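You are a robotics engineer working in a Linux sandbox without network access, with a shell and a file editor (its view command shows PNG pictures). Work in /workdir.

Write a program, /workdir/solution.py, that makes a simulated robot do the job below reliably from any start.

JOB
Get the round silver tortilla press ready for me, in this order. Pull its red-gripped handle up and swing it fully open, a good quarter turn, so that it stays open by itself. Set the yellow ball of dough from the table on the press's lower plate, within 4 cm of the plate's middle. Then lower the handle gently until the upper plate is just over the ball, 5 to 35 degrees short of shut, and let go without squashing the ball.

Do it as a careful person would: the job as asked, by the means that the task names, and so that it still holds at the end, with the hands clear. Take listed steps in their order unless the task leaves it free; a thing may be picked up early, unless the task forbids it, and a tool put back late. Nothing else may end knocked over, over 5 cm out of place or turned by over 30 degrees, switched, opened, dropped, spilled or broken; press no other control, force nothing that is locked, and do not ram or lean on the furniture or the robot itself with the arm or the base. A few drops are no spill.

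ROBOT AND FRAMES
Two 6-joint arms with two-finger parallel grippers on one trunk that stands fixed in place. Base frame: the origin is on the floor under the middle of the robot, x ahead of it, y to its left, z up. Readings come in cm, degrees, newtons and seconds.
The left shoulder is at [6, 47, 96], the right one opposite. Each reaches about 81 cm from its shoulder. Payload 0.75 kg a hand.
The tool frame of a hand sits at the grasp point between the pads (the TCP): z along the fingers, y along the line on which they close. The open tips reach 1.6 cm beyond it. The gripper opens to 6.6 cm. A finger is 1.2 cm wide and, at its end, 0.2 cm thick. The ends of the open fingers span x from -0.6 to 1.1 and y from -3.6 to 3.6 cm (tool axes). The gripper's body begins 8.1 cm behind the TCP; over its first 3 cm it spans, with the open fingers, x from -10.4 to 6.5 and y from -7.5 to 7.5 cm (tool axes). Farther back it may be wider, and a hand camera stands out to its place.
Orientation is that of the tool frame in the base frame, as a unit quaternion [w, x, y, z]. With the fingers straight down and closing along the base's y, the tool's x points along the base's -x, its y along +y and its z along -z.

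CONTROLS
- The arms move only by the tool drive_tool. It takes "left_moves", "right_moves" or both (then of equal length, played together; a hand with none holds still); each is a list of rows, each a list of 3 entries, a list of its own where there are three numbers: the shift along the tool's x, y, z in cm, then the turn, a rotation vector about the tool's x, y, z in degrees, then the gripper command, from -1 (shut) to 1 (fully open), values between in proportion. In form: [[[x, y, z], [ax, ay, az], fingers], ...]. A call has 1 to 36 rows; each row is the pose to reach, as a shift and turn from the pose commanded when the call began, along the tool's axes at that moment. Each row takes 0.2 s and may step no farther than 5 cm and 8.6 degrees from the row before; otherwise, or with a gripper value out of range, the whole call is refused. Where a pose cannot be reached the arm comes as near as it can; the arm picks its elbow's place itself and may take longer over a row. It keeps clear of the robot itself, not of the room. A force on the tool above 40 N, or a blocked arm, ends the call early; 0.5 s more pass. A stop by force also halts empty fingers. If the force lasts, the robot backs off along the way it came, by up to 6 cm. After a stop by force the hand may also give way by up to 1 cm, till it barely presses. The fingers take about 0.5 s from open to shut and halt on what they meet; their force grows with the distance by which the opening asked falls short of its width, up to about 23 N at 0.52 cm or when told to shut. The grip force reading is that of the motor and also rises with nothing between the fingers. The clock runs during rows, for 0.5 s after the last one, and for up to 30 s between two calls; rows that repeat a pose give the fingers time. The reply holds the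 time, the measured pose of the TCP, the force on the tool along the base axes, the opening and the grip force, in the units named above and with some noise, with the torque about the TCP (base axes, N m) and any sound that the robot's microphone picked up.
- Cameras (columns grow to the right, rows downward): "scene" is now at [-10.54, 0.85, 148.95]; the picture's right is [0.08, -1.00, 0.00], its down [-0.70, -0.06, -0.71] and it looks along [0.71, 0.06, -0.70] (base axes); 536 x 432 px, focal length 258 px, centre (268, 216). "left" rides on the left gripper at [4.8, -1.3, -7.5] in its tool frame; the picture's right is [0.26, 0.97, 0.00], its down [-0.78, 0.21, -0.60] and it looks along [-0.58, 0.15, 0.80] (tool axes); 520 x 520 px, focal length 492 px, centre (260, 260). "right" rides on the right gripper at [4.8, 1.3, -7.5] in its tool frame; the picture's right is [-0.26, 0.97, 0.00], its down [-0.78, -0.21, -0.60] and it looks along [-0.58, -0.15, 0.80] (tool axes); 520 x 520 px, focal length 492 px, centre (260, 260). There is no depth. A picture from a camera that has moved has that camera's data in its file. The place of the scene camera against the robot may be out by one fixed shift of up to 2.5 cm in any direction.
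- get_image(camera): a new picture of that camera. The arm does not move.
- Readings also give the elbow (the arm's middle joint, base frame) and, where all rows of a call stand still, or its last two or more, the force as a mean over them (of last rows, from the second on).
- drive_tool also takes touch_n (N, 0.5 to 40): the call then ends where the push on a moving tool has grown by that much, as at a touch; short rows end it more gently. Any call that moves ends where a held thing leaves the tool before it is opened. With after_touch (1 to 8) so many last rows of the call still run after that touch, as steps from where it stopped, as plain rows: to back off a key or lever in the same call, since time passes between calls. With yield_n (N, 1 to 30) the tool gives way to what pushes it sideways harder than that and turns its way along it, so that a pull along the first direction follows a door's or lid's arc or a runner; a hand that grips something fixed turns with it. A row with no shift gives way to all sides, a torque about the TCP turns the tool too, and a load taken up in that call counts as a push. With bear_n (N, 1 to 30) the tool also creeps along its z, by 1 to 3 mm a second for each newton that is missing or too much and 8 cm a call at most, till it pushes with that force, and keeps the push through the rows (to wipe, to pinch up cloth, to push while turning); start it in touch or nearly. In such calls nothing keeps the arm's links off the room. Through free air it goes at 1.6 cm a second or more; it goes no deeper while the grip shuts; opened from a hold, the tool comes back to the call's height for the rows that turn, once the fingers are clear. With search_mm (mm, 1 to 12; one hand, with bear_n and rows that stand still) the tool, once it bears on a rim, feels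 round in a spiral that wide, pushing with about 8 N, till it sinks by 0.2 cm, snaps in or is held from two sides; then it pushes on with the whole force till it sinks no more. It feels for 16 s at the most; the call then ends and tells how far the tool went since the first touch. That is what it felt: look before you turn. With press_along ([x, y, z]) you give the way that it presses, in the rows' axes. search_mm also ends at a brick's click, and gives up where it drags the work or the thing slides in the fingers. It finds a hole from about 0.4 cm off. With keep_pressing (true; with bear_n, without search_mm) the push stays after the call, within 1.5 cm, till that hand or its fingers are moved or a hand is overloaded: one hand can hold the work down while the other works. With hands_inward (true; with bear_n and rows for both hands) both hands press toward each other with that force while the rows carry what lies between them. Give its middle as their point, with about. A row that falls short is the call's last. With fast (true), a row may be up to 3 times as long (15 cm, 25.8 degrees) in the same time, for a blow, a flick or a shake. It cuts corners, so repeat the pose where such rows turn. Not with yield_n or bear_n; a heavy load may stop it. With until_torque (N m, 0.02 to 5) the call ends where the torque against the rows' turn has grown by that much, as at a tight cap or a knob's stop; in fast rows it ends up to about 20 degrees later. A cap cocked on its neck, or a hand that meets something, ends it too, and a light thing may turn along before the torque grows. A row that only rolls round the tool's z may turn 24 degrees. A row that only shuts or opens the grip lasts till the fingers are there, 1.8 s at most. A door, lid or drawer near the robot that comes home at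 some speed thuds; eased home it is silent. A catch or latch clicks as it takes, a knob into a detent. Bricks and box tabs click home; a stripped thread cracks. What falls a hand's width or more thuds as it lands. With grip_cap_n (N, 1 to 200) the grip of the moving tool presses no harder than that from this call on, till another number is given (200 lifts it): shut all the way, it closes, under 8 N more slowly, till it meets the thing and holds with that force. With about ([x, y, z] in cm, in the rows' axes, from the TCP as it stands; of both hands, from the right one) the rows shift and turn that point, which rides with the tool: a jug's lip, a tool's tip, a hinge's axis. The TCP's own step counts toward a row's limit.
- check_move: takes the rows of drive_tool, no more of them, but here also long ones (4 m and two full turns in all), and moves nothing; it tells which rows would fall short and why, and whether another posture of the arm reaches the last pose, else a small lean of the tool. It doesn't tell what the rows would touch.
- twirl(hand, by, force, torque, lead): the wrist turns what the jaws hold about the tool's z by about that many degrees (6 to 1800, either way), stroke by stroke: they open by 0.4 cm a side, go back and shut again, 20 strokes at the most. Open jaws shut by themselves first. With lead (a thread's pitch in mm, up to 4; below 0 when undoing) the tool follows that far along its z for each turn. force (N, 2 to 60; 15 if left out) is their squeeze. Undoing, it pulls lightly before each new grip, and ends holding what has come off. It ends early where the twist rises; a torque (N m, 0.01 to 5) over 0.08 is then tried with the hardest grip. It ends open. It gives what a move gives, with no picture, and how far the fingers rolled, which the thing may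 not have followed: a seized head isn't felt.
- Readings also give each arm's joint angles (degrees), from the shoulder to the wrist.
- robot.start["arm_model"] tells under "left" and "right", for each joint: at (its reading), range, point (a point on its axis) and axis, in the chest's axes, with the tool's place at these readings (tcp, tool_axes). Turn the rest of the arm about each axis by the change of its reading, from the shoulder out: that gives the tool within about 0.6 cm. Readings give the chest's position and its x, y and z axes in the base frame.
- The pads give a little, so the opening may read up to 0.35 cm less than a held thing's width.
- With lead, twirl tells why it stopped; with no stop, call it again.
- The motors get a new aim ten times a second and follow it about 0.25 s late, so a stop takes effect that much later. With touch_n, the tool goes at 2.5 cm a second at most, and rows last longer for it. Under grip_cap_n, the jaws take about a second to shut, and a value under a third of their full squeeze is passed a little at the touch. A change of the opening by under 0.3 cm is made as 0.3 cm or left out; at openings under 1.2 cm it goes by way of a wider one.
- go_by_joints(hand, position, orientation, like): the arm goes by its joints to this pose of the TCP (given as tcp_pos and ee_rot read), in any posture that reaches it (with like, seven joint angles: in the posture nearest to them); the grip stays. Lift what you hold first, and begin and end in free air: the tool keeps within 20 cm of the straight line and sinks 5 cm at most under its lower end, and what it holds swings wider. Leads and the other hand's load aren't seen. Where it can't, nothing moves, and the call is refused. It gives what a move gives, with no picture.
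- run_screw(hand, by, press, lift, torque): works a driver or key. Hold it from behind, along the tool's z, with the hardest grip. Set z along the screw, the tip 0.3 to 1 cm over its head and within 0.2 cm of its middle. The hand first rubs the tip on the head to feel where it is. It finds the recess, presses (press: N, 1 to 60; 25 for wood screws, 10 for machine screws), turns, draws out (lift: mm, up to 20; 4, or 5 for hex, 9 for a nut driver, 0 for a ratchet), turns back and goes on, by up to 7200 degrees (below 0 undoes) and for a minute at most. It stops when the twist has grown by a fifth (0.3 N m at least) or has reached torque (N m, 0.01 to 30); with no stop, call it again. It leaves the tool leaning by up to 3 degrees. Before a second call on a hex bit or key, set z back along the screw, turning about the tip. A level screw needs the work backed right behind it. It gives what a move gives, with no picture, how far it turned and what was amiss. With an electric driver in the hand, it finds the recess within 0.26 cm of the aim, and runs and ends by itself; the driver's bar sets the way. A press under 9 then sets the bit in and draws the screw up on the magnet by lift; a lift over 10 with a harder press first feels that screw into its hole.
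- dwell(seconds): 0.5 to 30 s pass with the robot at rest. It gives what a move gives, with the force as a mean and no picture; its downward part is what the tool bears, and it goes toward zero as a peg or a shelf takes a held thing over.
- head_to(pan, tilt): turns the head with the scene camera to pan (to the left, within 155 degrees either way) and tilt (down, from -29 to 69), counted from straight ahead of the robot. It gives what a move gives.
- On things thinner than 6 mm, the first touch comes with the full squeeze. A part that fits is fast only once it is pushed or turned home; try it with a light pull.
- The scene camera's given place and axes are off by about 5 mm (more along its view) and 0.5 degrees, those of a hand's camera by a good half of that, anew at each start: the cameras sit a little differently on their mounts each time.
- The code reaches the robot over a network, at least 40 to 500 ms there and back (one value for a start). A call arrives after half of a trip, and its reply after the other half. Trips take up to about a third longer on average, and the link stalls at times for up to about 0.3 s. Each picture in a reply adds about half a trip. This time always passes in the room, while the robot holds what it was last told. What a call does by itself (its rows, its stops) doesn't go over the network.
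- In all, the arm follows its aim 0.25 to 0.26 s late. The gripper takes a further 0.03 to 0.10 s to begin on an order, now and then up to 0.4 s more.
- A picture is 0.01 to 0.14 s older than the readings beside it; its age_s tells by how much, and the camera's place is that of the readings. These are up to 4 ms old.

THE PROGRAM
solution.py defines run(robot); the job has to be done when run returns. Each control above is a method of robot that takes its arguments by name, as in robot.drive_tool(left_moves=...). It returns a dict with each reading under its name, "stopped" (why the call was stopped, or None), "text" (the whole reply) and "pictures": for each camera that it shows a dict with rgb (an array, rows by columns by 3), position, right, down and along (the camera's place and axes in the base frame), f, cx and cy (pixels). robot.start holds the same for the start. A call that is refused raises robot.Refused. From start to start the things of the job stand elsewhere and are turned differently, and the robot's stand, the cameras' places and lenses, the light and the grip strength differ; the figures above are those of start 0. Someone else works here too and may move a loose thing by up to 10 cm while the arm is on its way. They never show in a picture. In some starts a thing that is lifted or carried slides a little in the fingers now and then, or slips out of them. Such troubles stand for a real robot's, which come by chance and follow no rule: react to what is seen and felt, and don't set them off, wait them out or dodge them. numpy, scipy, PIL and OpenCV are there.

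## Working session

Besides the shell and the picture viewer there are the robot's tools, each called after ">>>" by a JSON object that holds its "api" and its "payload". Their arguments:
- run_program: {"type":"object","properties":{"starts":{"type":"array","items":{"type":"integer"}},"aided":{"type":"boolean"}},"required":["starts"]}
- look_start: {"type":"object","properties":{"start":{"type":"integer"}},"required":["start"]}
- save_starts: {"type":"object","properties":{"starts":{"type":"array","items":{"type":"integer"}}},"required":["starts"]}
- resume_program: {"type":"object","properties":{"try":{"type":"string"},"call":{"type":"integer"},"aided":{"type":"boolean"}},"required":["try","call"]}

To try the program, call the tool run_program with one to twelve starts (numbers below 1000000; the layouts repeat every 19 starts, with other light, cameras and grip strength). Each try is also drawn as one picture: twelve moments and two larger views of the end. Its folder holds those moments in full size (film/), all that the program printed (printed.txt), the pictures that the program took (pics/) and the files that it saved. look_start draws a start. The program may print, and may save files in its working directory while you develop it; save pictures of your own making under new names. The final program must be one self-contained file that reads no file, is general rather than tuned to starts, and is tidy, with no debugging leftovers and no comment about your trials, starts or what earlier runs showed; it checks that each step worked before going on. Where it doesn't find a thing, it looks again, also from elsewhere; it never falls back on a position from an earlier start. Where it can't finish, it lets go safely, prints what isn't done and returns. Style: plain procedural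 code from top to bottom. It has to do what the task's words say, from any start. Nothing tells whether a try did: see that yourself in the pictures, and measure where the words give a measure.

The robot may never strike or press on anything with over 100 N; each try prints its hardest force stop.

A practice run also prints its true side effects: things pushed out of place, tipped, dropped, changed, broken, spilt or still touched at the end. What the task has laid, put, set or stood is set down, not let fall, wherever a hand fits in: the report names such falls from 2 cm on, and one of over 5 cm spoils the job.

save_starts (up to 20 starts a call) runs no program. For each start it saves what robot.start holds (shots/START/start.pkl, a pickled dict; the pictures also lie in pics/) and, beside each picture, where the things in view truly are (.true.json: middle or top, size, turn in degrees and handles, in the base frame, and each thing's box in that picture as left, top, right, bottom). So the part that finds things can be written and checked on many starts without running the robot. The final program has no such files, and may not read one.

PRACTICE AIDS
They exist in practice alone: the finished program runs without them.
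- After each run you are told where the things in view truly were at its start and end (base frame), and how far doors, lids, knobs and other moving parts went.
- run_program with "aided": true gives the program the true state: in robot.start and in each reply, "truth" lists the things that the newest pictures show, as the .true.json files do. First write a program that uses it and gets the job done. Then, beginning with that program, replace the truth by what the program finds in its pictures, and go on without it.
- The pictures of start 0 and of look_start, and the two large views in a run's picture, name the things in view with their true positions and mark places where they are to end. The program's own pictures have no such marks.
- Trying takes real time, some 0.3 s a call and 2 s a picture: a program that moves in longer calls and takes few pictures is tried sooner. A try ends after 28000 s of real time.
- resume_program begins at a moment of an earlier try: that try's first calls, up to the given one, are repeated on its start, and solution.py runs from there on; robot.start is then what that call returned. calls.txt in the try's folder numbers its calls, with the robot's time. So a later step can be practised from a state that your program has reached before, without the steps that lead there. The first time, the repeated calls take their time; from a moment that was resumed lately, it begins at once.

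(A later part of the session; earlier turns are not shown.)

View /tmp/m.png

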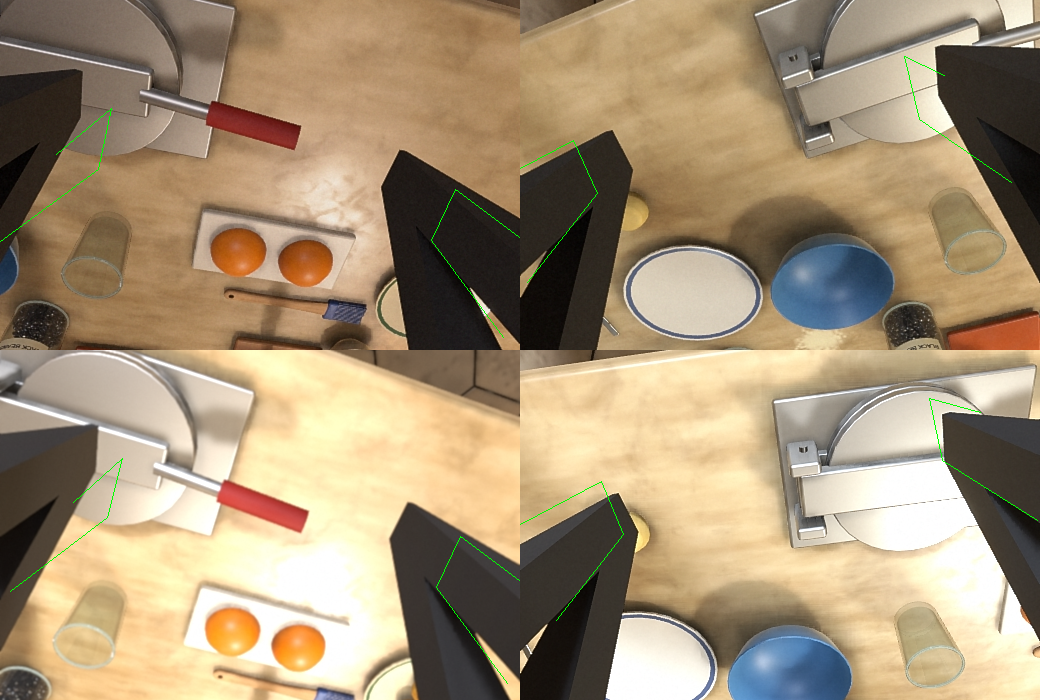

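```bash
cd /workdir/dev; ls; cat build.sh; cat p1_base.py
```

```text
__pycache__
aik.py
build.sh
devtail.py
fingers.py
fitdim.py
kin.py
lg.sh
lib.py
mont.py
ov.py
p1_base.py
p2_vision.py
p3_plan.py
p4_move.py
p5_steps.py
pk.py
show.py
study.py
t_hand.py
t_near.py
t_near2.py
t_plan.py
t_scene.py
vis.py
#!/bin/bash
cd /workdir/dev
cat p1_base.py p2_vision.py p3_plan.py p4_move.py p5_steps.py > vis.py
if [ "$1" = final ]; then cp vis.py ../solution.py; else cat vis.py devtail.py > ../solution.py; fi
python3 -m py_compile ../solution.py && wc -l vis.py
"""Open the tortilla press, set the dough ball on its plate and lower the handle onto it.

Lengths are in cm and angles in degrees. The scene camera gives the rough places and checks
each step; the hand cameras guide the last centimetres of each grasp.
"""
import itertools
from types import SimpleNamespace

import cv2
import numpy as np
from scipy.ndimage import map_coordinates
from scipy.optimize import least_squares
from scipy.spatial.transform import Rotation

# The press in its own frame: origin on the table under the plate's middle, x along the hinge,
# y toward the handle. The parts of the lever are given as they lie when it is shut.
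TABLE_Z = 76.0
BASE = np.array([[-8.5, -12.8, 0.0], [8.5, 12.4, 1.1]])
PLATE_RADIUS = 8.5
PLATE_Z = 2.8
LID_Z = 4.2
PIVOT = np.array([0.0, -10.3, 4.0])
GRIP = np.array([0.0, 16.0, 7.3])
GRIP_SLOPE = 9.5
GRIP_LENGTH = 9.0
GRIP_RADIUS = 1.28
FULLY_OPEN = 105.0
STAYS_UP = 86.0

# The ball is a barrel: (radius, height over its middle) of the rings that span it.
BALL_RINGS = [(1.55, -1.6), (2.15, -0.85), (2.35, 0.0), (2.15, 0.85), (1.55, 1.6)]
BALL_RADIUS = 2.35
BALL_HALF_HEIGHT = 1.6

# The robot. SIDE is the sign of an arm's y, and BODY holds balls (x, y, z, radius) that cover
# an open hand in its tool frame.
SIDE = {"left": 1, "right": -1}
UPPER_ARM = np.hypot(6.0, 30.0)
UPPER_ARM_BEND = np.arctan2(6.0, 30.0)
FOREARM = 30.0
HAND_LENGTH = 19.97
JAW_SPAN = 6.6
BODY = np.array(
    [(0, y * 3.4, 1.2, 0.5) for y in (-1, 1)]
    + [(0, y * 4.0, -1.5, 1.3) for y in (-1, 1)]
    + [(x * 1.2, y * 4.7, -5.0, 1.5) for x in (-1, 1) for y in (-1, 1)]
    + [(0, y, -9.0, 2.4) for y in (-6, -3, 0, 3, 6)]
    + [(4.8, y, -8.5, 2.0) for y in (-1.0, 1.0)]
    + [(x, 0, -11.5, 2.6) for x in (-5.0, -9.2)]
    + [(0, 0, z, 3.5) for z in (-13, -17, -20)])
DOWN = np.diag([-1.0, 1.0, -1.0])

# Grasps. The looks tell where the thing lies in the tool frame while the hand camera finds it.
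GRIP_LOOKS = np.array([[-4.0, 0.0, 10.0], [-0.5, 0.0, 4.5]])
GRIP_DEPTH = 1.0
BALL_LOOKS = np.array([[-5.0, 0.0, 12.0], [-1.0, 0.0, 5.5], [0.0, 0.0, 2.0]])
BALL_LIFT = 0.5
BALL_SQUEEZE = 3.5
CARRY_HEIGHT = 1.8
RETREAT = 7.0
SAG = np.array([0.1, 0.0, 0.7])
HEAD_VIEWS = [(0, 52), (-14, 46), (14, 58), (-25, 60), (0, 36), (28, 48), (0, 68)]


class NotDone(Exception):
    """A step that could not be finished."""


# ---------------------------------------------------------------- geometry

def turn(axis, degrees):
    """Rotation matrices about one axis, for an angle or an array of angles."""
    angle = np.radians(np.asarray(degrees, float))
    i = "xyz".index(axis)
    j, k = (i + 1) % 3, (i + 2) % 3
    rot = np.zeros(angle.shape + (3, 3))
    rot[..., i, i] = 1.0
    rot[..., j, j] = rot[..., k, k] = np.cos(angle)
    rot[..., k, j] = np.sin(angle)
    rot[..., j, k] = -np.sin(angle)
    return rot


def rotate(rot, vector):
    return (rot @ np.asarray(vector, float)[..., None])[..., 0]


def inverse(rot):
    return np.swapaxes(rot, -1, -2)


def norm(vector):
    return np.linalg.norm(vector, axis=-1)


def as_vector(rot):
    return Rotation.from_matrix(rot).as_rotvec(degrees=True)


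def as_matrix(vector):
    return Rotation.from_rotvec(vector, degrees=True).as_matrix()


def ring(radius, z, count=32):
    angle = np.linspace(0, 2 * np.pi, count, endpoint=False)
    return np.c_[radius * np.cos(angle), radius * np.sin(angle), np.full(count, z)]


def swung(points, angle):
    """Points of the lever, in the press's frame, when it is opened by this angle."""
    return PIVOT + rotate(turn("x", angle), np.asarray(points) - PIVOT)


def from_press(press, points):
    return press.origin + rotate(turn("z", press.yaw), points)


def to_press(press, points):
    return (points - press.origin) @ turn("z", press.yaw)


def grip_axes(press, angle):
    """The grip's axes in the base frame; y runs along it to its free end."""
    return turn("z", press.yaw) @ turn("x", np.asarray(angle) + GRIP_SLOPE)


# ---------------------------------------------------------------- the arm as a model

def shoulder(hand):
    return np.array([6.0, 47.0 * SIDE[hand], 96.0])


def forward(hand, joints):
    """The tool's place and axes for six joint angles."""
    pan, lift, bend, roll, pitch, spin = np.moveaxis(joints, -1, 0)
    sign = -SIDE[hand]
    upper = turn("z", sign * pan) @ turn("y", lift)
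    fore = upper @ turn("y", bend)
    rot = fore @ turn("z", sign * roll) @ turn("y", pitch) @ turn("z", sign * spin)
    wrist = shoulder(hand) + upper @ [6.0, 0.0, 30.0] + FOREARM * fore[..., 2]
    return wrist + HAND_LENGTH * rot[..., 2], rot


def posture(hand, pos, rot):
    """Joint angles for a tool pose, with the wrist's and the elbow's places."""
    wrist = pos - HAND_LENGTH * rot[..., 2]
    x, y, z = np.moveaxis(wrist - shoulder(hand), -1, 0)
    span = np.clip(np.sqrt(x * x + y * y + z * z), 5.0, UPPER_ARM + FOREARM - 1e-3)
    pan, slope = np.degrees(np.arctan2(y, x)), np.arctan2(np.hypot(x, y), z)
    at_shoulder = np.arccos((UPPER_ARM ** 2 + span ** 2 - FOREARM ** 2) / (2 * UPPER_ARM * span))
    at_wrist = np.arccos((FOREARM ** 2 + span ** 2 - UPPER_ARM ** 2) / (2 * FOREARM * span))
    lift = np.degrees(slope - at_shoulder - UPPER_ARM_BEND)
    fore_slope = np.degrees(slope + at_wrist)
    fore = turn("z", pan) @ turn("y", fore_slope)
    rest = inverse(fore) @ rot
    roll = np.degrees(np.arctan2(rest[..., 1, 2], rest[..., 0, 2]))
    pitch = np.degrees(np.arccos(np.clip(rest[..., 2, 2], -1, 1)))
    spin = np.degrees(np.arctan2(rest[..., 2, 1], -rest[..., 2, 0]))
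    sign = -SIDE[hand]
    joints = np.stack([sign * pan, lift, fore_slope - lift, sign * roll, pitch, sign * spin], -1)
    return joints, wrist, wrist - FOREARM * fore[..., 2]


def ease(hand, pos, rot):
    """How easily the arm follows a path (last axis), in cm or the like; below 0 it can't."""
    joints, wrist, _ = posture(hand, pos, rot)
    _, lift, bend, roll, pitch, spin = np.moveaxis(joints, -1, 0)
    margins = [59.8 - norm(wrist - shoulder(hand)), (69 - lift) / 2.5, (165 - bend) / 4,
               (pitch - 12) / 4, (124 - pitch) / 3, (170 - abs(roll)) / 6, (170 - abs(spin)) / 6]
    jump = abs(np.diff(joints, axis=-2)).max(axis=(-1, -2), initial=0)
    return np.where(jump > 100, -9.0, np.min(margins, axis=(0, -1)))


def box_distance(points, low, high):
    return norm(np.maximum(np.maximum(np.asarray(low) - points, points - np.asarray(high)), 0))


def disc_distance(points, low, high):
    outside = np.maximum(norm(points[..., :2]) - PLATE_RADIUS, 0)
    return np.hypot(outside, np.maximum(np.maximum(low - points[..., 2], points[..., 2] - high), 0))


def press_distance(local, angle):
    """Distance of points in the press's frame from the press without its handle."""
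    lever = (local - PIVOT) @ turn("x", angle) + PIVOT
    return np.min([box_distance(local, *BASE), disc_distance(local, 0, PLATE_Z),
                   box_distance(local, [-4.2, -11.8, 0], [4.2, -8.8, 7.0]),
                   disc_distance(lever, PLATE_Z, LID_Z + 0.2),
                   box_distance(lever, [-2.2, -11.0, 4.0], [2.2, 6.0, 5.6])], axis=0)


def clearance(hand, pos, rot, press, angle, purpose):
    """Free space round hand and forearm at each pose.

    At the "handle" the fingers may be at the handle, and at the "ball" their tips may be near the
    table. To "carry" adds the ball. On "travel" the hand also keeps above what stands behind the press.
    """
    _, wrist, elbow = posture(hand, pos, rot)
    body = np.vstack([BODY, [0, 0, 0.5, BALL_RADIUS]]) if purpose == "carry" else BODY
    forearm = wrist[..., None, :] + np.linspace(0.2, 1, 5)[:, None] * (elbow - wrist)[..., None, :]
    points = np.concatenate([pos[..., None, :] + body[:, :3] @ inverse(rot), forearm], axis=-2)
    radii = np.r_[body[:, 3], np.full(5, 3.5)]
    local = to_press(press, points)
    gaps = [local[..., 2], press_distance(local, angle), box_distance(points, [-50, -80, 0], [18, 80, 84])]
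    if purpose != "handle":
        along = ((local - PIVOT) @ turn("x", angle) + PIVOT - GRIP) @ turn("x", GRIP_SLOPE)
        gaps.append(box_distance(along, [0, -10, 0], [0, GRIP_LENGTH / 2, 0]) - GRIP_RADIUS)
    if purpose == "travel":
        behind = points - press.origin
        gaps.append(box_distance(behind, [15, -99, 0], [99, 99, 11]))
        gaps.append(box_distance(behind, [27, -99, 0], [99, 99, 45]))
    gaps = np.array(gaps) - radii
    if purpose == "ball":
        gaps[0, ..., :4] += 3.0
        gaps[1, ..., :4] = 2 * gaps[1, ..., :4] + 0.8
    if purpose == "carry":
        gaps[:2, ..., [0, 1, len(BODY)]] += 1.0
    return gaps.min(axis=(0, -1))
```

```bash
cd /workdir/dev; cat p2_vision.py
```

```text
# ---------------------------------------------------------------- pictures

def project(pic, points):
    offset = np.asarray(points, float) - pic["position"]
    depth = np.maximum(offset @ pic["along"], 0.5)
    return np.stack([pic["cx"] + pic["f"] * (offset @ pic["right"]) / depth,
                     pic["cy"] + pic["f"] * (offset @ pic["down"]) / depth], -1)


def on_level(pic, pixels, z):
    """Where the rays through these pixels meet the height z."""
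    pixels = np.asarray(pixels, float)
    ray = (pic["along"] + (pixels[..., :1] - pic["cx"]) / pic["f"] * pic["right"]
           + (pixels[..., 1:] - pic["cy"]) / pic["f"] * pic["down"])
    return pic["position"] + ray * ((z - pic["position"][2]) / ray[..., 2])[..., None]


def sample(image, pixels, outside=0.0):
    return map_coordinates(image, [pixels[..., 1] - 0.5, pixels[..., 0] - 0.5], order=1, cval=outside)


def log_colours(pic, blur):
    smooth = cv2.GaussianBlur(np.asarray(pic["rgb"], np.float32), (0, 0), blur)
    return np.moveaxis(np.log(smooth + 10.0), -1, 0)


def redness(pic, blur):
    red, green, blue = log_colours(pic, blur)
    return red - green - 1.5 * abs(green - blue)


def yellowness(pic, blur):
    red, green, blue = log_colours(pic, blur)
    return green - blue - 1.5 * abs(red - green)


def press_edges():
    """Short strokes (from, to) along the edges of the base, the plate and the lever."""
    def strokes(corners, counts):
        pairs = zip(corners, np.roll(corners, -1, axis=0), counts)
        line = np.vstack([np.linspace(a, b, n, endpoint=False) for a, b, n in pairs])
        return np.stack([line, np.roll(line, -1, axis=0)], axis=1)

    (x0, y0, _), (x1, y1, z) = BASE
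    base = strokes(np.array([[x0, y0, z], [x1, y0, z], [x1, y1, z], [x0, y1, z]]), [14, 20, 14, 20])
    plate = strokes(ring(PLATE_RADIUS, PLATE_Z, 40), [1] * 40)
    lid = strokes(ring(PLATE_RADIUS, LID_Z, 40), [1] * 40)
    rod = np.linspace([0, 6.0, 5.6], [0, 11.5, 6.55], 6)
    rod = np.vstack([np.stack([rod[:-1], rod[1:]], axis=1) + [x, 0, 0] for x in (-0.7, 0.7)])
    return np.vstack([base, plate]), np.vstack([lid, rod])


def press_match(pic, slopes, red, guesses):
    """How well each guess (x, y, yaw, lever angle) agrees with the edges and the red in a picture."""
    def pixels(points):
        origin = np.c_[guesses[:, :2], np.full(len(guesses), TABLE_Z)]
        return project(pic, origin[:, None] + points @ inverse(turn("z", guesses[:, 2])))

    def lever(points):
        return PIVOT + (points.reshape(-1, 3) - PIVOT) @ inverse(turn("x", guesses[:, 3]))

    fixed, moving = press_edges()
    ends = np.concatenate([pixels(fixed.reshape(-1, 3)), pixels(lever(moving))], axis=1)
    middle, way = (ends[:, ::2] + ends[:, 1::2]) / 2, ends[:, 1::2] - ends[:, ::2]
    way /= norm(way)[..., None] + 1e-9
    strength = 0.0
    for by_row, by_column in slopes:
        dv, du = sample(by_row, middle), sample(by_column, middle)
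        across, along = du * way[..., 1] - dv * way[..., 0], du * way[..., 0] + dv * way[..., 1]
        strength = strength + across ** 2 - along ** 2
    strength = np.sqrt(np.maximum(strength, 0))
    edges = (strength / (strength + 0.03)).mean(axis=1)

    axis = GRIP + np.outer([-5.3, 5.3, -3.9, -2.6, -1.3, 0, 1.3, 2.6, 3.9], turn("x", GRIP_SLOPE)[:, 1])
    seen = sample(red, pixels(lever(axis)))
    return edges, seen[:, 2:].mean(axis=1) - 0.5 * seen[:, :2].mean(axis=1)


def find_press(pic, known=None):
    """The press and its lever's angle in a picture taken from above, or None."""
    red = np.clip(redness(pic, 0.7) / 0.6, 0, 1)
    count, _, stats, centres = cv2.connectedComponentsWithStats((red > 0.55).astype(np.uint8))
    yaws = np.arange(-180, 180, 4.0) if known is None else known.yaw + np.arange(-20, 21, 2.0)
    angles = np.arange(0, FULLY_OPEN + 1, 7.5 if known is None else 2.5)
    yaw, angle = (grid.ravel() for grid in np.meshgrid(yaws, angles))
    grip = rotate(turn("z", yaw), swung(GRIP, angle))
    guesses = [np.empty((0, 4))]
    if known is not None:
        guesses.append(np.c_[np.tile(known.origin[:2], (len(yaw), 1)), yaw, angle])
    for i in range(1, count):
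        origin = on_level(pic, centres[i] + 0.5, TABLE_Z + grip[:, 2]) - grip
        area = stats[i, cv2.CC_STAT_AREA] * (norm(origin + grip - pic["position"]) / pic["f"]) ** 2
        likely = (area > 7) & (area < 60) & (abs(origin[:, 0] - 45) < 30) & (abs(origin[:, 1]) < 50)
        if known is not None:
            likely &= norm(origin[:, :2] - known.origin[:2]) < 15
        guesses.append(np.c_[origin[:, :2], yaw, angle][likely])
    guesses = np.vstack(guesses)
    if not len(guesses):
        return None

    def slopes_at(blur):
        r, g, b = log_colours(pic, blur)
        return [np.gradient(0.6 * g), np.gradient(1.5 * (r - b))]

    edges, reds = press_match(pic, slopes_at(1.5), red, guesses)
    slopes, rng, fits = slopes_at(0.9), np.random.default_rng(0), []
    for best in guesses[np.argsort(-edges - 0.3 * reds)[:4]]:
        for spread in np.geomspace(1.0, 0.08, 8):
            tries = best + np.vstack([np.zeros(4), rng.normal(size=(90, 4)) * [0.7, 0.7, 2, 2.5] * spread])
            tries[:, 3] = np.clip(tries[:, 3], -2, FULLY_OPEN + 4)
            edges, reds = press_match(pic, slopes, red, tries)
            i = np.argmax(edges + 0.3 * reds)
            best = tries[i]
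        fits.append((edges[i] + 0.3 * reds[i], edges[i], reds[i], *best))
    _, edges, reds, x, y, yaw, angle = max(fits)
    if edges < 0.3 or (known is None and reds < 0.4):
        return None
    return SimpleNamespace(origin=np.array([x, y, TABLE_Z]), yaw=yaw, angle=angle if angle > 4 else 0.0, match=(edges, reds))


def ball_match(pic, places, hidden=None):
    """How much yellower than its surroundings a ball at each place looks, and the level between."""
    middle = project(pic, places)
    size = BALL_RADIUS * pic["f"] / np.maximum((places - pic["position"]) @ pic["along"], 3.0)
    blur = float(np.clip(np.median(size) / 12, 0.7, 2.5))
    yellow, light = yellowness(pic, blur), log_colours(pic, blur)[1]
    if hidden is not None:
        yellow[hidden] = np.nan

    def values(image, radius, count):
        return sample(image, middle[:, None] + size[:, None, None] * ring(radius, 0, count)[:, :2], np.nan)

    def quantile(rows, share):
        seen = np.isfinite(rows).sum(axis=1)
        value = np.sort(rows, axis=1)[np.arange(len(rows)), (share * np.maximum(seen - 1, 0)).astype(int)]
        return np.where(seen >= 0.4 * rows.shape[1], value, np.nan)

    inner = np.hstack([values(yellow, 0.25, 5), values(yellow, 0.62, 12)])
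    outer = values(yellow, 1.4, 24)
    darker = quantile(values(light, 1.4, 12), 0.5) - quantile(values(light, 0.4, 7), 0.7)
    score = quantile(inner, 0.15) - quantile(outer, 0.85) - 0.5 * np.maximum(darker - 0.15, 0)
    return np.nan_to_num(score, nan=-1.0), (quantile(inner, 0.3) + quantile(outer, 0.6)) / 2


def rest_height(press, places):
    """Height of the ball's middle where it rests at these places: on table, base or lower plate."""
    local = to_press(press, places)
    on_base = np.all((local[..., :2] > BASE[0, :2]) & (local[..., :2] < BASE[1, :2]), axis=-1)
    floor = np.where(norm(local[..., :2]) < PLATE_RADIUS, PLATE_Z, np.where(on_base, BASE[1, 2], 0.0))
    return press.origin[2] + floor + BALL_HALF_HEIGHT


def find_ball(pic, press):
    """The ball's middle in a picture of the whole table, or None."""
    x, y = np.meshgrid(np.arange(-20, 24, 0.4), np.arange(-56, 40, 0.4))
    places = press.origin + np.c_[x.ravel(), y.ravel(), np.zeros(x.size)]
    places[:, 2] = rest_height(press, places)
    score, _ = ball_match(pic, places)
    best = np.argmax(score)
    if score[best] < 0.08:
        return None
    near = (norm(places[:, :2] - places[best, :2]) < 2) & (score > 0.6 * score[best])
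    return np.r_[places[near, :2].mean(axis=0), places[best, 2]]


def finger_mask(pic, pos, rot, opening):
    """The pixels that the hand's own fingers cover, with a margin."""
    mask = np.zeros(pic["rgb"].shape[:2], np.uint8)
    for side in (-1, 1):
        corners = [(x, side * (opening / 2 + y), z)
                   for z, xs, ys in ((1.7, (-0.6, 0.7), (0, 0.25)), (-4.5, (-2.6, 2.8), (0, 2.6)))
                   for x in xs for y in ys]
        pixels = project(pic, pos + np.array(corners) @ rot.T)
        cv2.fillConvexPoly(mask, cv2.convexHull(np.round(pixels).astype(np.int32)), 1)
    return cv2.dilate(mask, np.ones((35, 35), np.uint8)) > 0


def outline(mask, hidden, seed):
    """Free boundary pixels of the patch of a mask that most overlaps the convex polygon seed."""
    mask = cv2.morphologyEx(mask.astype(np.uint8), cv2.MORPH_OPEN, np.ones((5, 5), np.uint8))
    count, labels = cv2.connectedComponents(mask)
    wanted = cv2.fillConvexPoly(np.zeros_like(mask), cv2.convexHull(np.round(seed).astype(np.int32)), 1)
    overlap = np.bincount(labels[wanted > 0], minlength=count + 1)[1:]
    if overlap.max() < 150:
        return np.empty((0, 2))
    patch = (labels == 1 + np.argmax(overlap)).astype(np.uint8)
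    contours, _ = cv2.findContours(patch, cv2.RETR_EXTERNAL, cv2.CHAIN_APPROX_NONE)
    points = max(contours, key=len)[:, 0]
    inside = np.all((points > 3) & (points < np.array(mask.shape[::-1]) - 4), axis=1)
    return points[inside & ~hidden[points[:, 1], points[:, 0]]][::2] + 0.5


def fit_outline(pic, points, shape, start, doubt):
    """Fit the parameters of a convex shape to boundary pixels; also gives the share that fits."""
    def misses(values):
        corners = project(pic, shape(values))
        corners = corners[cv2.convexHull(corners.astype(np.float32), returnPoints=False)[:, 0]]
        sides = np.roll(corners, -1, axis=0) - corners
        normals = np.c_[sides[:, 1], -sides[:, 0]] / norm(sides)[:, None]
        return (points @ normals.T - (corners * normals).sum(axis=1)).max(axis=1) + 0.5

    values = np.array(start, float)
    for loss, scale in (("soft_l1", 6.0), ("cauchy", 2.0)):
        values = least_squares(lambda v: np.r_[misses(v), 4 * (v - start) / doubt], values,
                               loss=loss, f_scale=scale, x_scale=doubt, max_nfev=40).x
    return values, np.mean(abs(misses(values)) < 4)


def locate_grip(pic, hidden, middle, axes, doubt):
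    """The grip's middle and axes from a hand camera, given where it is expected; or None."""
    octagon = ring(GRIP_RADIUS, 0, 8) @ turn("z", 22.5)
    corners = np.vstack([octagon[:, [0, 2, 1]] + [0, end * GRIP_LENGTH / 2, 0] for end in (-1, 1)])

    def leaning(values):
        return axes @ as_matrix([values[3], 0, values[4]])

    def shape(values):
        return values[:3] + corners @ leaning(values).T

    seed = project(pic, middle + np.vstack([corners + [x, 0, z] for x in (-doubt, doubt)
                                            for z in (-doubt, doubt)]) @ axes.T)
    points = outline(redness(pic, 1.0) > 0.3, hidden, seed)
    if len(points) < 60:
        return None
    values, share = fit_outline(pic, points, shape, np.r_[middle, 0, 0], np.r_[[doubt] * 3, 4, 4])
    if share < 0.7 or norm(values[:3] - middle) > 4 * doubt + 1 or norm(values[3:]) > 25:
        return None
    return values[:3], leaning(values)


def locate_ball(pic, hidden, middle, doubt):
    """The ball's middle from a hand camera, given where it is expected; or None."""
    steps = np.linspace(-1, 1, 21)
    shifts = np.array(list(itertools.product(steps * doubt, steps * doubt, (-1, 0, 1))))
    score, level = ball_match(pic, middle + shifts, hidden)
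    best = np.argmax(score)
    if score[best] < 0.05:
        return None
    start = middle + shifts[best]
    barrel = np.vstack([ring(radius, z) for radius, z in BALL_RINGS])
    near = np.zeros(hidden.shape, np.uint8)
    around = np.round(project(pic, start + 1.6 * barrel)).astype(np.int32)
    cv2.fillConvexPoly(near, cv2.convexHull(around), 1)
    points = outline((yellowness(pic, 1.5) > level[best]) & (near > 0), hidden, project(pic, start + barrel / 2))
    if len(points) < 40:
        return None
    found, share = fit_outline(pic, points, lambda v: v + barrel, start, np.full(3, 1.5))
    return found if share > 0.55 and abs(found[2] - middle[2]) < 4.5 else None
```

```bash
cd /workdir/dev; cat p3_plan.py p4_move.py
```

```text
# ---------------------------------------------------------------- planning

def line(start, end, step, degrees=6.0):
    """Poses on the straight way from one pose to another, without the first."""
    twist = as_vector(start[1].T @ end[1])
    count = int(max(norm(end[0] - start[0]) / step, norm(twist) / degrees)) + 1
    shares = np.linspace(0, 1, count + 1)[1:]
    return start[0] + np.outer(shares, end[0] - start[0]), start[1] @ as_matrix(np.outer(shares, twist))


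def spaced(pos, rot, step, degrees=6.0):
    """Poses picked from a fine path so that no step is much longer than given."""
    turned = norm(as_vector(inverse(rot[:-1]) @ rot[1:]))
    way = np.r_[0, np.cumsum(np.maximum(norm(np.diff(pos, axis=0)) / step, turned / degrees))]
    shares = np.linspace(0, 1, int(way[-1]) + 4)[1:]
    shares = shares - 0.04 * np.sin(2 * np.pi * shares)
    picks = np.minimum(np.searchsorted(way, shares * way[-1]), len(way) - 1)
    return pos[picks], rot[picks]


def plan_travel(hand, start, goal, press):
    """Poses from one pose to another, joint by joint, round whatever is in the way; or None."""
    rng = np.random.default_rng(0)
    first, last = posture(hand, *start)[0], posture(hand, *goal)[0]
    vias = [(first + last) / 2]
    for spread in (0.3, 0.6, 1.0):
        vias += list(vias[0] + spread * rng.normal(size=(50, 6)) * [25, 25, 25, 25, 25, 15])
    vias = np.clip(vias, [-30, -60, 30, -170, 14, -170], [90, 66, 160, 170, 122, 170])

    def paths(vias, count):
        s = np.linspace(0, 1, count)[:, None]
        bulge = vias[:, None] - (first + last) / 2
        return forward(hand, first + s * (last - first) + 4 * s * (1 - s) * bulge)

    pos, rot = paths(vias, 25)
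    free = clearance(hand, pos, rot, press, press.angle, "travel")
    wanted = np.minimum.reduce([np.full(free.shape, 6.0), free[:, :1] + 0.3 * norm(pos - pos[:, :1]),
                                free[:, -1:] + 0.3 * norm(pos - pos[:, -1:])])
    lack = (wanted - free).max(axis=1)
    outside = np.maximum(np.max(-pos[..., 1] * SIDE[hand], axis=1) - 25, 0)
    best = np.argmin(30 * (lack + outside) + norm(np.diff(pos, axis=1)).sum(axis=1))
    if lack[best] > 3:
        return None
    pos, rot = paths(vias[best:best + 1], 600)
    return spaced(pos[0], rot[0], 2.8)


def on_grip(press, hold, angles):
    """Tool poses that hold the grip at these angles of the lever.

    A hold is (swing round the grip, lean along it, roll, place along it, swing added at the top).
    """
    swing, lean, roll, along, drift = np.moveaxis(np.asarray(hold, float)[..., None], -2, 0)
    angles = np.atleast_1d(angles)
    axes = grip_axes(press, angles)
    swing = swing + drift * np.clip((angles - 45) / 40, 0, 1)
    rot = axes @ turn("y", -swing) @ turn("x", -lean) @ DOWN @ turn("z", roll + 90)
    middle = from_press(press, swung(GRIP, angles))
    return middle + along[..., None] * axes[..., 1] + GRIP_DEPTH * rot[..., 2], rot


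def plan_stroke(hand, press, end, least_swing):
    """The hold that takes the lever from where it is to this angle with most to spare, and its merit."""
    drifts = (0,) if max(press.angle, end) > 95 else (0, 10, 20, 30)
    holds = np.array(list(itertools.product(np.arange(least_swing, 91, 7.5), np.arange(-30, 16, 7.5),
                                            (0, 180), (-2.5, 0, 2), drifts)))
    stroke = np.linspace(press.angle, end, 12)
    angles = np.r_[stroke[0], stroke[0], stroke, stroke[-1]]
    backs = np.vstack([GRIP_LOOKS, np.zeros((len(stroke), 3)), [0, 0, RETREAT]])
    pos, rot = on_grip(press, holds, angles)
    pos = pos - rotate(rot, backs)
    spare = ease(hand, pos, rot)
    fit = spare > 0
    if fit.any():
        free = [clearance(hand, pos[fit, i], rot[fit, i], press, angle, "handle") for i, angle in enumerate(angles)]
        spare[fit] = np.minimum(spare[fit], np.min(free, axis=0) - 0.7)
    liking = 0.012 * holds[:, 0] - 0.01 * abs(holds[:, 1]) - 0.1 * abs(holds[:, 3]) - 0.05 * holds[:, 4]
    merit = np.where(spare > 0, np.minimum(spare, 2.5) + liking, -9.0)
    return tuple(holds[np.argmax(merit)]), merit.max()


def plan_carry(press, start, grasp, aim):
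    """The lowest good way from over the ball round the open lever to over the plate.

    Gives its merit, which is mostly the room to spare, and its places and tool axes.
    """
    low = max(start[2], aim[2]) + CARRY_HEIGHT
    begin, end = to_press(press, np.r_[start[:2], low]), to_press(press, np.r_[aim[:2], low])
    routes = [(0.0, np.linspace(begin, end, 5))]
    for back, front, rise in itertools.product((14, 20, 26), (11, 13, 15), (0, 3, 6, 10)):
        y, z = min(begin[1], PIVOT[1] - back), begin[2]
        corners = [begin, [begin[0], y, z], [-front, y, z + rise], [-front, -3, z + rise], end]
        routes.append((0.12 * rise + 0.01 * back + 0.03 * front, corners))
    steps = np.linspace(0, 4, 17)

    def between(corners):
        return np.stack([np.interp(steps, range(5), c) for c in np.transpose(corners)], -1)

    turns = np.array([(0, 0, a, a, a + b) for a in range(-180, 181, 15) for b in (0, -25, 25)])
    rot, turning = turn("z", between(turns.T).T) @ grasp, 0.002 * abs(np.diff(turns)).sum(axis=1)
    best = (-9.0, None, None)
    for cost, corners in sorted(routes, key=lambda route: route[0]):
        if best[0] > 2.3 - cost:
            break
        way = from_press(press, between(corners))
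        pos = np.broadcast_to(way, rot.shape[:-1])
        spare = np.minimum(ease("right", pos, rot), 2.5)
        fit = spare > 0
        spare[fit] = np.minimum(spare[fit], clearance("right", pos[fit], rot[fit], press, press.angle, "carry").min(axis=1))
        merit = np.where(spare > 0, spare - cost - turning, -9.0)
        if merit.max() > best[0]:
            best = (merit.max(), way, rot[np.argmax(merit)])
    return best


def plan_pick(press, ball, place):
    """The tool's axes for taking the ball such that it can be set at this place, and their merit."""
    tilt, heading, roll = np.array(list(itertools.product((10, 22, 34, 46), range(0, 360, 15), (0, 180)))).T
    rot = turn("z", heading) @ turn("y", -tilt) @ DOWN @ turn("z", roll)
    backs = np.vstack([BALL_LOOKS, np.zeros(3)])
    rots = np.broadcast_to(rot[:, None], (len(rot), len(backs), 3, 3))
    pos = ball + [0, 0, BALL_LIFT] - rotate(rots, backs)
    spare = np.minimum(ease("right", pos, rots), clearance("right", pos, rots, press, press.angle, "ball").min(axis=1))
    liking = 0.3 * np.cos(np.radians(heading)) - 0.02 * abs(tilt - 26)
    plans = []
    for kind in itertools.product(set(tilt), set(roll)):
        score = np.where((tilt == kind[0]) & (roll == kind[1]), np.minimum(spare, 2.5) + liking, -9)
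        i = np.argmax(score)
        if spare[i] > 0:
            carry, way, _ = plan_carry(press, pos[i, -1], rot[i], place + [0, 0, BALL_LIFT])
            if way is not None:
                plans.append((score[i] + carry, i))
    return (rot[max(plans)[1]], max(plans)[0]) if plans else (None, -9.0)


# ---------------------------------------------------------------- moving

def tool_pose(rig, hand):
    w, x, y, z = rig.reading[hand + "_ee_rot"]
    return np.array(rig.reading[hand + "_tcp_pos"], float), Rotation.from_quat([x, y, z, w]).as_matrix()


def opening(rig, hand):
    return rig.reading[hand + "_gripper_width"]


def drive(rig, hand, pos, rot, jaws=None, **options):
    """Play one row for each pose. Tells whether the arm got through all of them."""
    jaws = np.broadcast_to(rig.jaws[hand] if jaws is None else jaws, len(pos))
    for first in range(0, len(pos), 22):
        part = slice(first, first + 22)
        here, axes = rig.aim[hand]
        rows = [[shift.tolist(), twist.tolist(), float(jaw)] for shift, twist, jaw
                in zip((pos[part] - here) @ axes, as_vector(axes.T @ rot[part]), jaws[part])]
        rig.reading = rig.robot.drive_tool(**{hand + "_moves": rows}, **options)
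        rig.jaws[hand] = rows[-1][2]
        if rig.reading["stopped"] or "out of reach" in rig.reading["text"]:
            rig.aim[hand] = tool_pose(rig, hand)
            return False
        rig.aim[hand] = pos[part][-1], rot[part][-1]
    return True


def set_jaws(rig, hand, jaws, **options):
    """Move the fingers through these commands, one a row, while the hand stands still."""
    pos, rot = rig.aim[hand]
    return drive(rig, hand, np.tile(pos, (len(jaws), 1)), np.tile(rot, (len(jaws), 1, 1)), jaws, **options)


def lead(rig, hand):
    """By how much the command is ahead of the soft arm: a shift and a turn."""
    (pos, rot), (aim_pos, aim_rot) = tool_pose(rig, hand), rig.aim[hand]
    shift, twist = aim_pos - pos, as_vector(aim_rot @ rot.T)
    return shift / max(norm(shift) / 3.0, 1.0), as_matrix(twist / max(norm(twist) / 4.0, 1.0))


def glide(rig, hand, pos, rot, step=1.0):
    """Go straight to a pose, keeping the command's lead so that the hand itself gets there."""
    shift, twist = lead(rig, hand)
    return drive(rig, hand, *line(rig.aim[hand], (pos + shift, twist @ rot), step))


def settle(rig, hand, pos, rot, within=0.25, step=1.0):
    """Go straight to a pose and make up for what the arm falls short. Tells whether it is there."""
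    for _ in range(4):
        if norm(pos - tool_pose(rig, hand)[0]) < within or not glide(rig, hand, pos, rot, step):
            break
    return norm(pos - tool_pose(rig, hand)[0]) < within + 0.6


def back_off(rig, hand, distance=RETREAT):
    pos, rot = tool_pose(rig, hand)
    return glide(rig, hand, pos - distance * rot[:, 2], rot)


def travel(rig, hand, pos, rot, press):
    """Go to a pose through free air. Tells whether the hand is there."""
    for _ in range(3):
        way = plan_travel(hand, rig.aim[hand], (pos + SAG, rot), press)
        if way is None:
            break
        if drive(rig, hand, *way):
            return True
        here, axes = tool_pose(rig, hand)
        glide(rig, hand, here + [0, 0, 3], axes)
    return False


def park(rig, hand):
    """Bring a hand to rest at the robot's side, out of the scene camera's view of the table."""
    rest = np.array([29.0, 45.0 * SIDE[hand], 110.0])
    if norm(tool_pose(rig, hand)[0] - rest) < 8:
        return
    unseen = SimpleNamespace(origin=np.array([45.0, 0.0, TABLE_Z]), yaw=0.0, angle=0.0)
    press = press_for(rig, hand) if rig.press else unseen
    if not travel(rig, hand, rest, DOWN, press):
        rig.reading = rig.robot.go_by_joints(hand=hand, position=rest.tolist(), orientation=[0, 0, 1, 0])
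        rig.aim[hand] = rest, DOWN


# ---------------------------------------------------------------- looking

def picture(rig, camera):
    pic = dict(rig.robot.get_image(camera=camera)["pictures"][camera])
    for key in ("position", "right", "down", "along"):
        pic[key] = np.array(pic[key], float)
    return pic


def hand_picture(rig, hand):
    """A picture from a hand's camera, and the mask of its own fingers."""
    pic = picture(rig, hand)
    return pic, finger_mask(pic, *tool_pose(rig, hand), opening(rig, hand))


def moved(press, shift):
    return SimpleNamespace(origin=press.origin + shift, yaw=press.yaw, angle=press.angle)


def press_for(rig, hand):
    """The press where this arm's readings place it, which is some cm from where the scene camera does."""
    return moved(rig.press, rig.shift[hand])


def survey(rig, with_ball=False):
    """Get both arms out of the way and find the press, turning the head as needed. Gives the ball if asked."""
    for hand in SIDE:
        park(rig, hand)
    for view in HEAD_VIEWS:
        if view != rig.view:
            rig.reading, rig.view = rig.robot.head_to(pan=view[0], tilt=view[1]), view
        pic = picture(rig, "scene")
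        press = find_press(pic, rig.press)
        if press is not None:
            rig.press = press
            ball = find_ball(pic, press) if with_ball else None
            if ball is not None or not with_ball:
                return ball
    raise NotDone("can't find the " + ("ball" if rig.press else "press"))


def grip_middle(press):
    return from_press(press, swung(GRIP, press.angle))


def see_grip(rig, hand, press, doubt):
    """The grip's middle as a hand's camera sees it, or None."""
    found = locate_grip(*hand_picture(rig, hand), grip_middle(press), grip_axes(press, press.angle), doubt)
    return found and found[0]


def see_ball(rig, expected, doubt):
    return locate_ball(*hand_picture(rig, "right"), expected, doubt)
```

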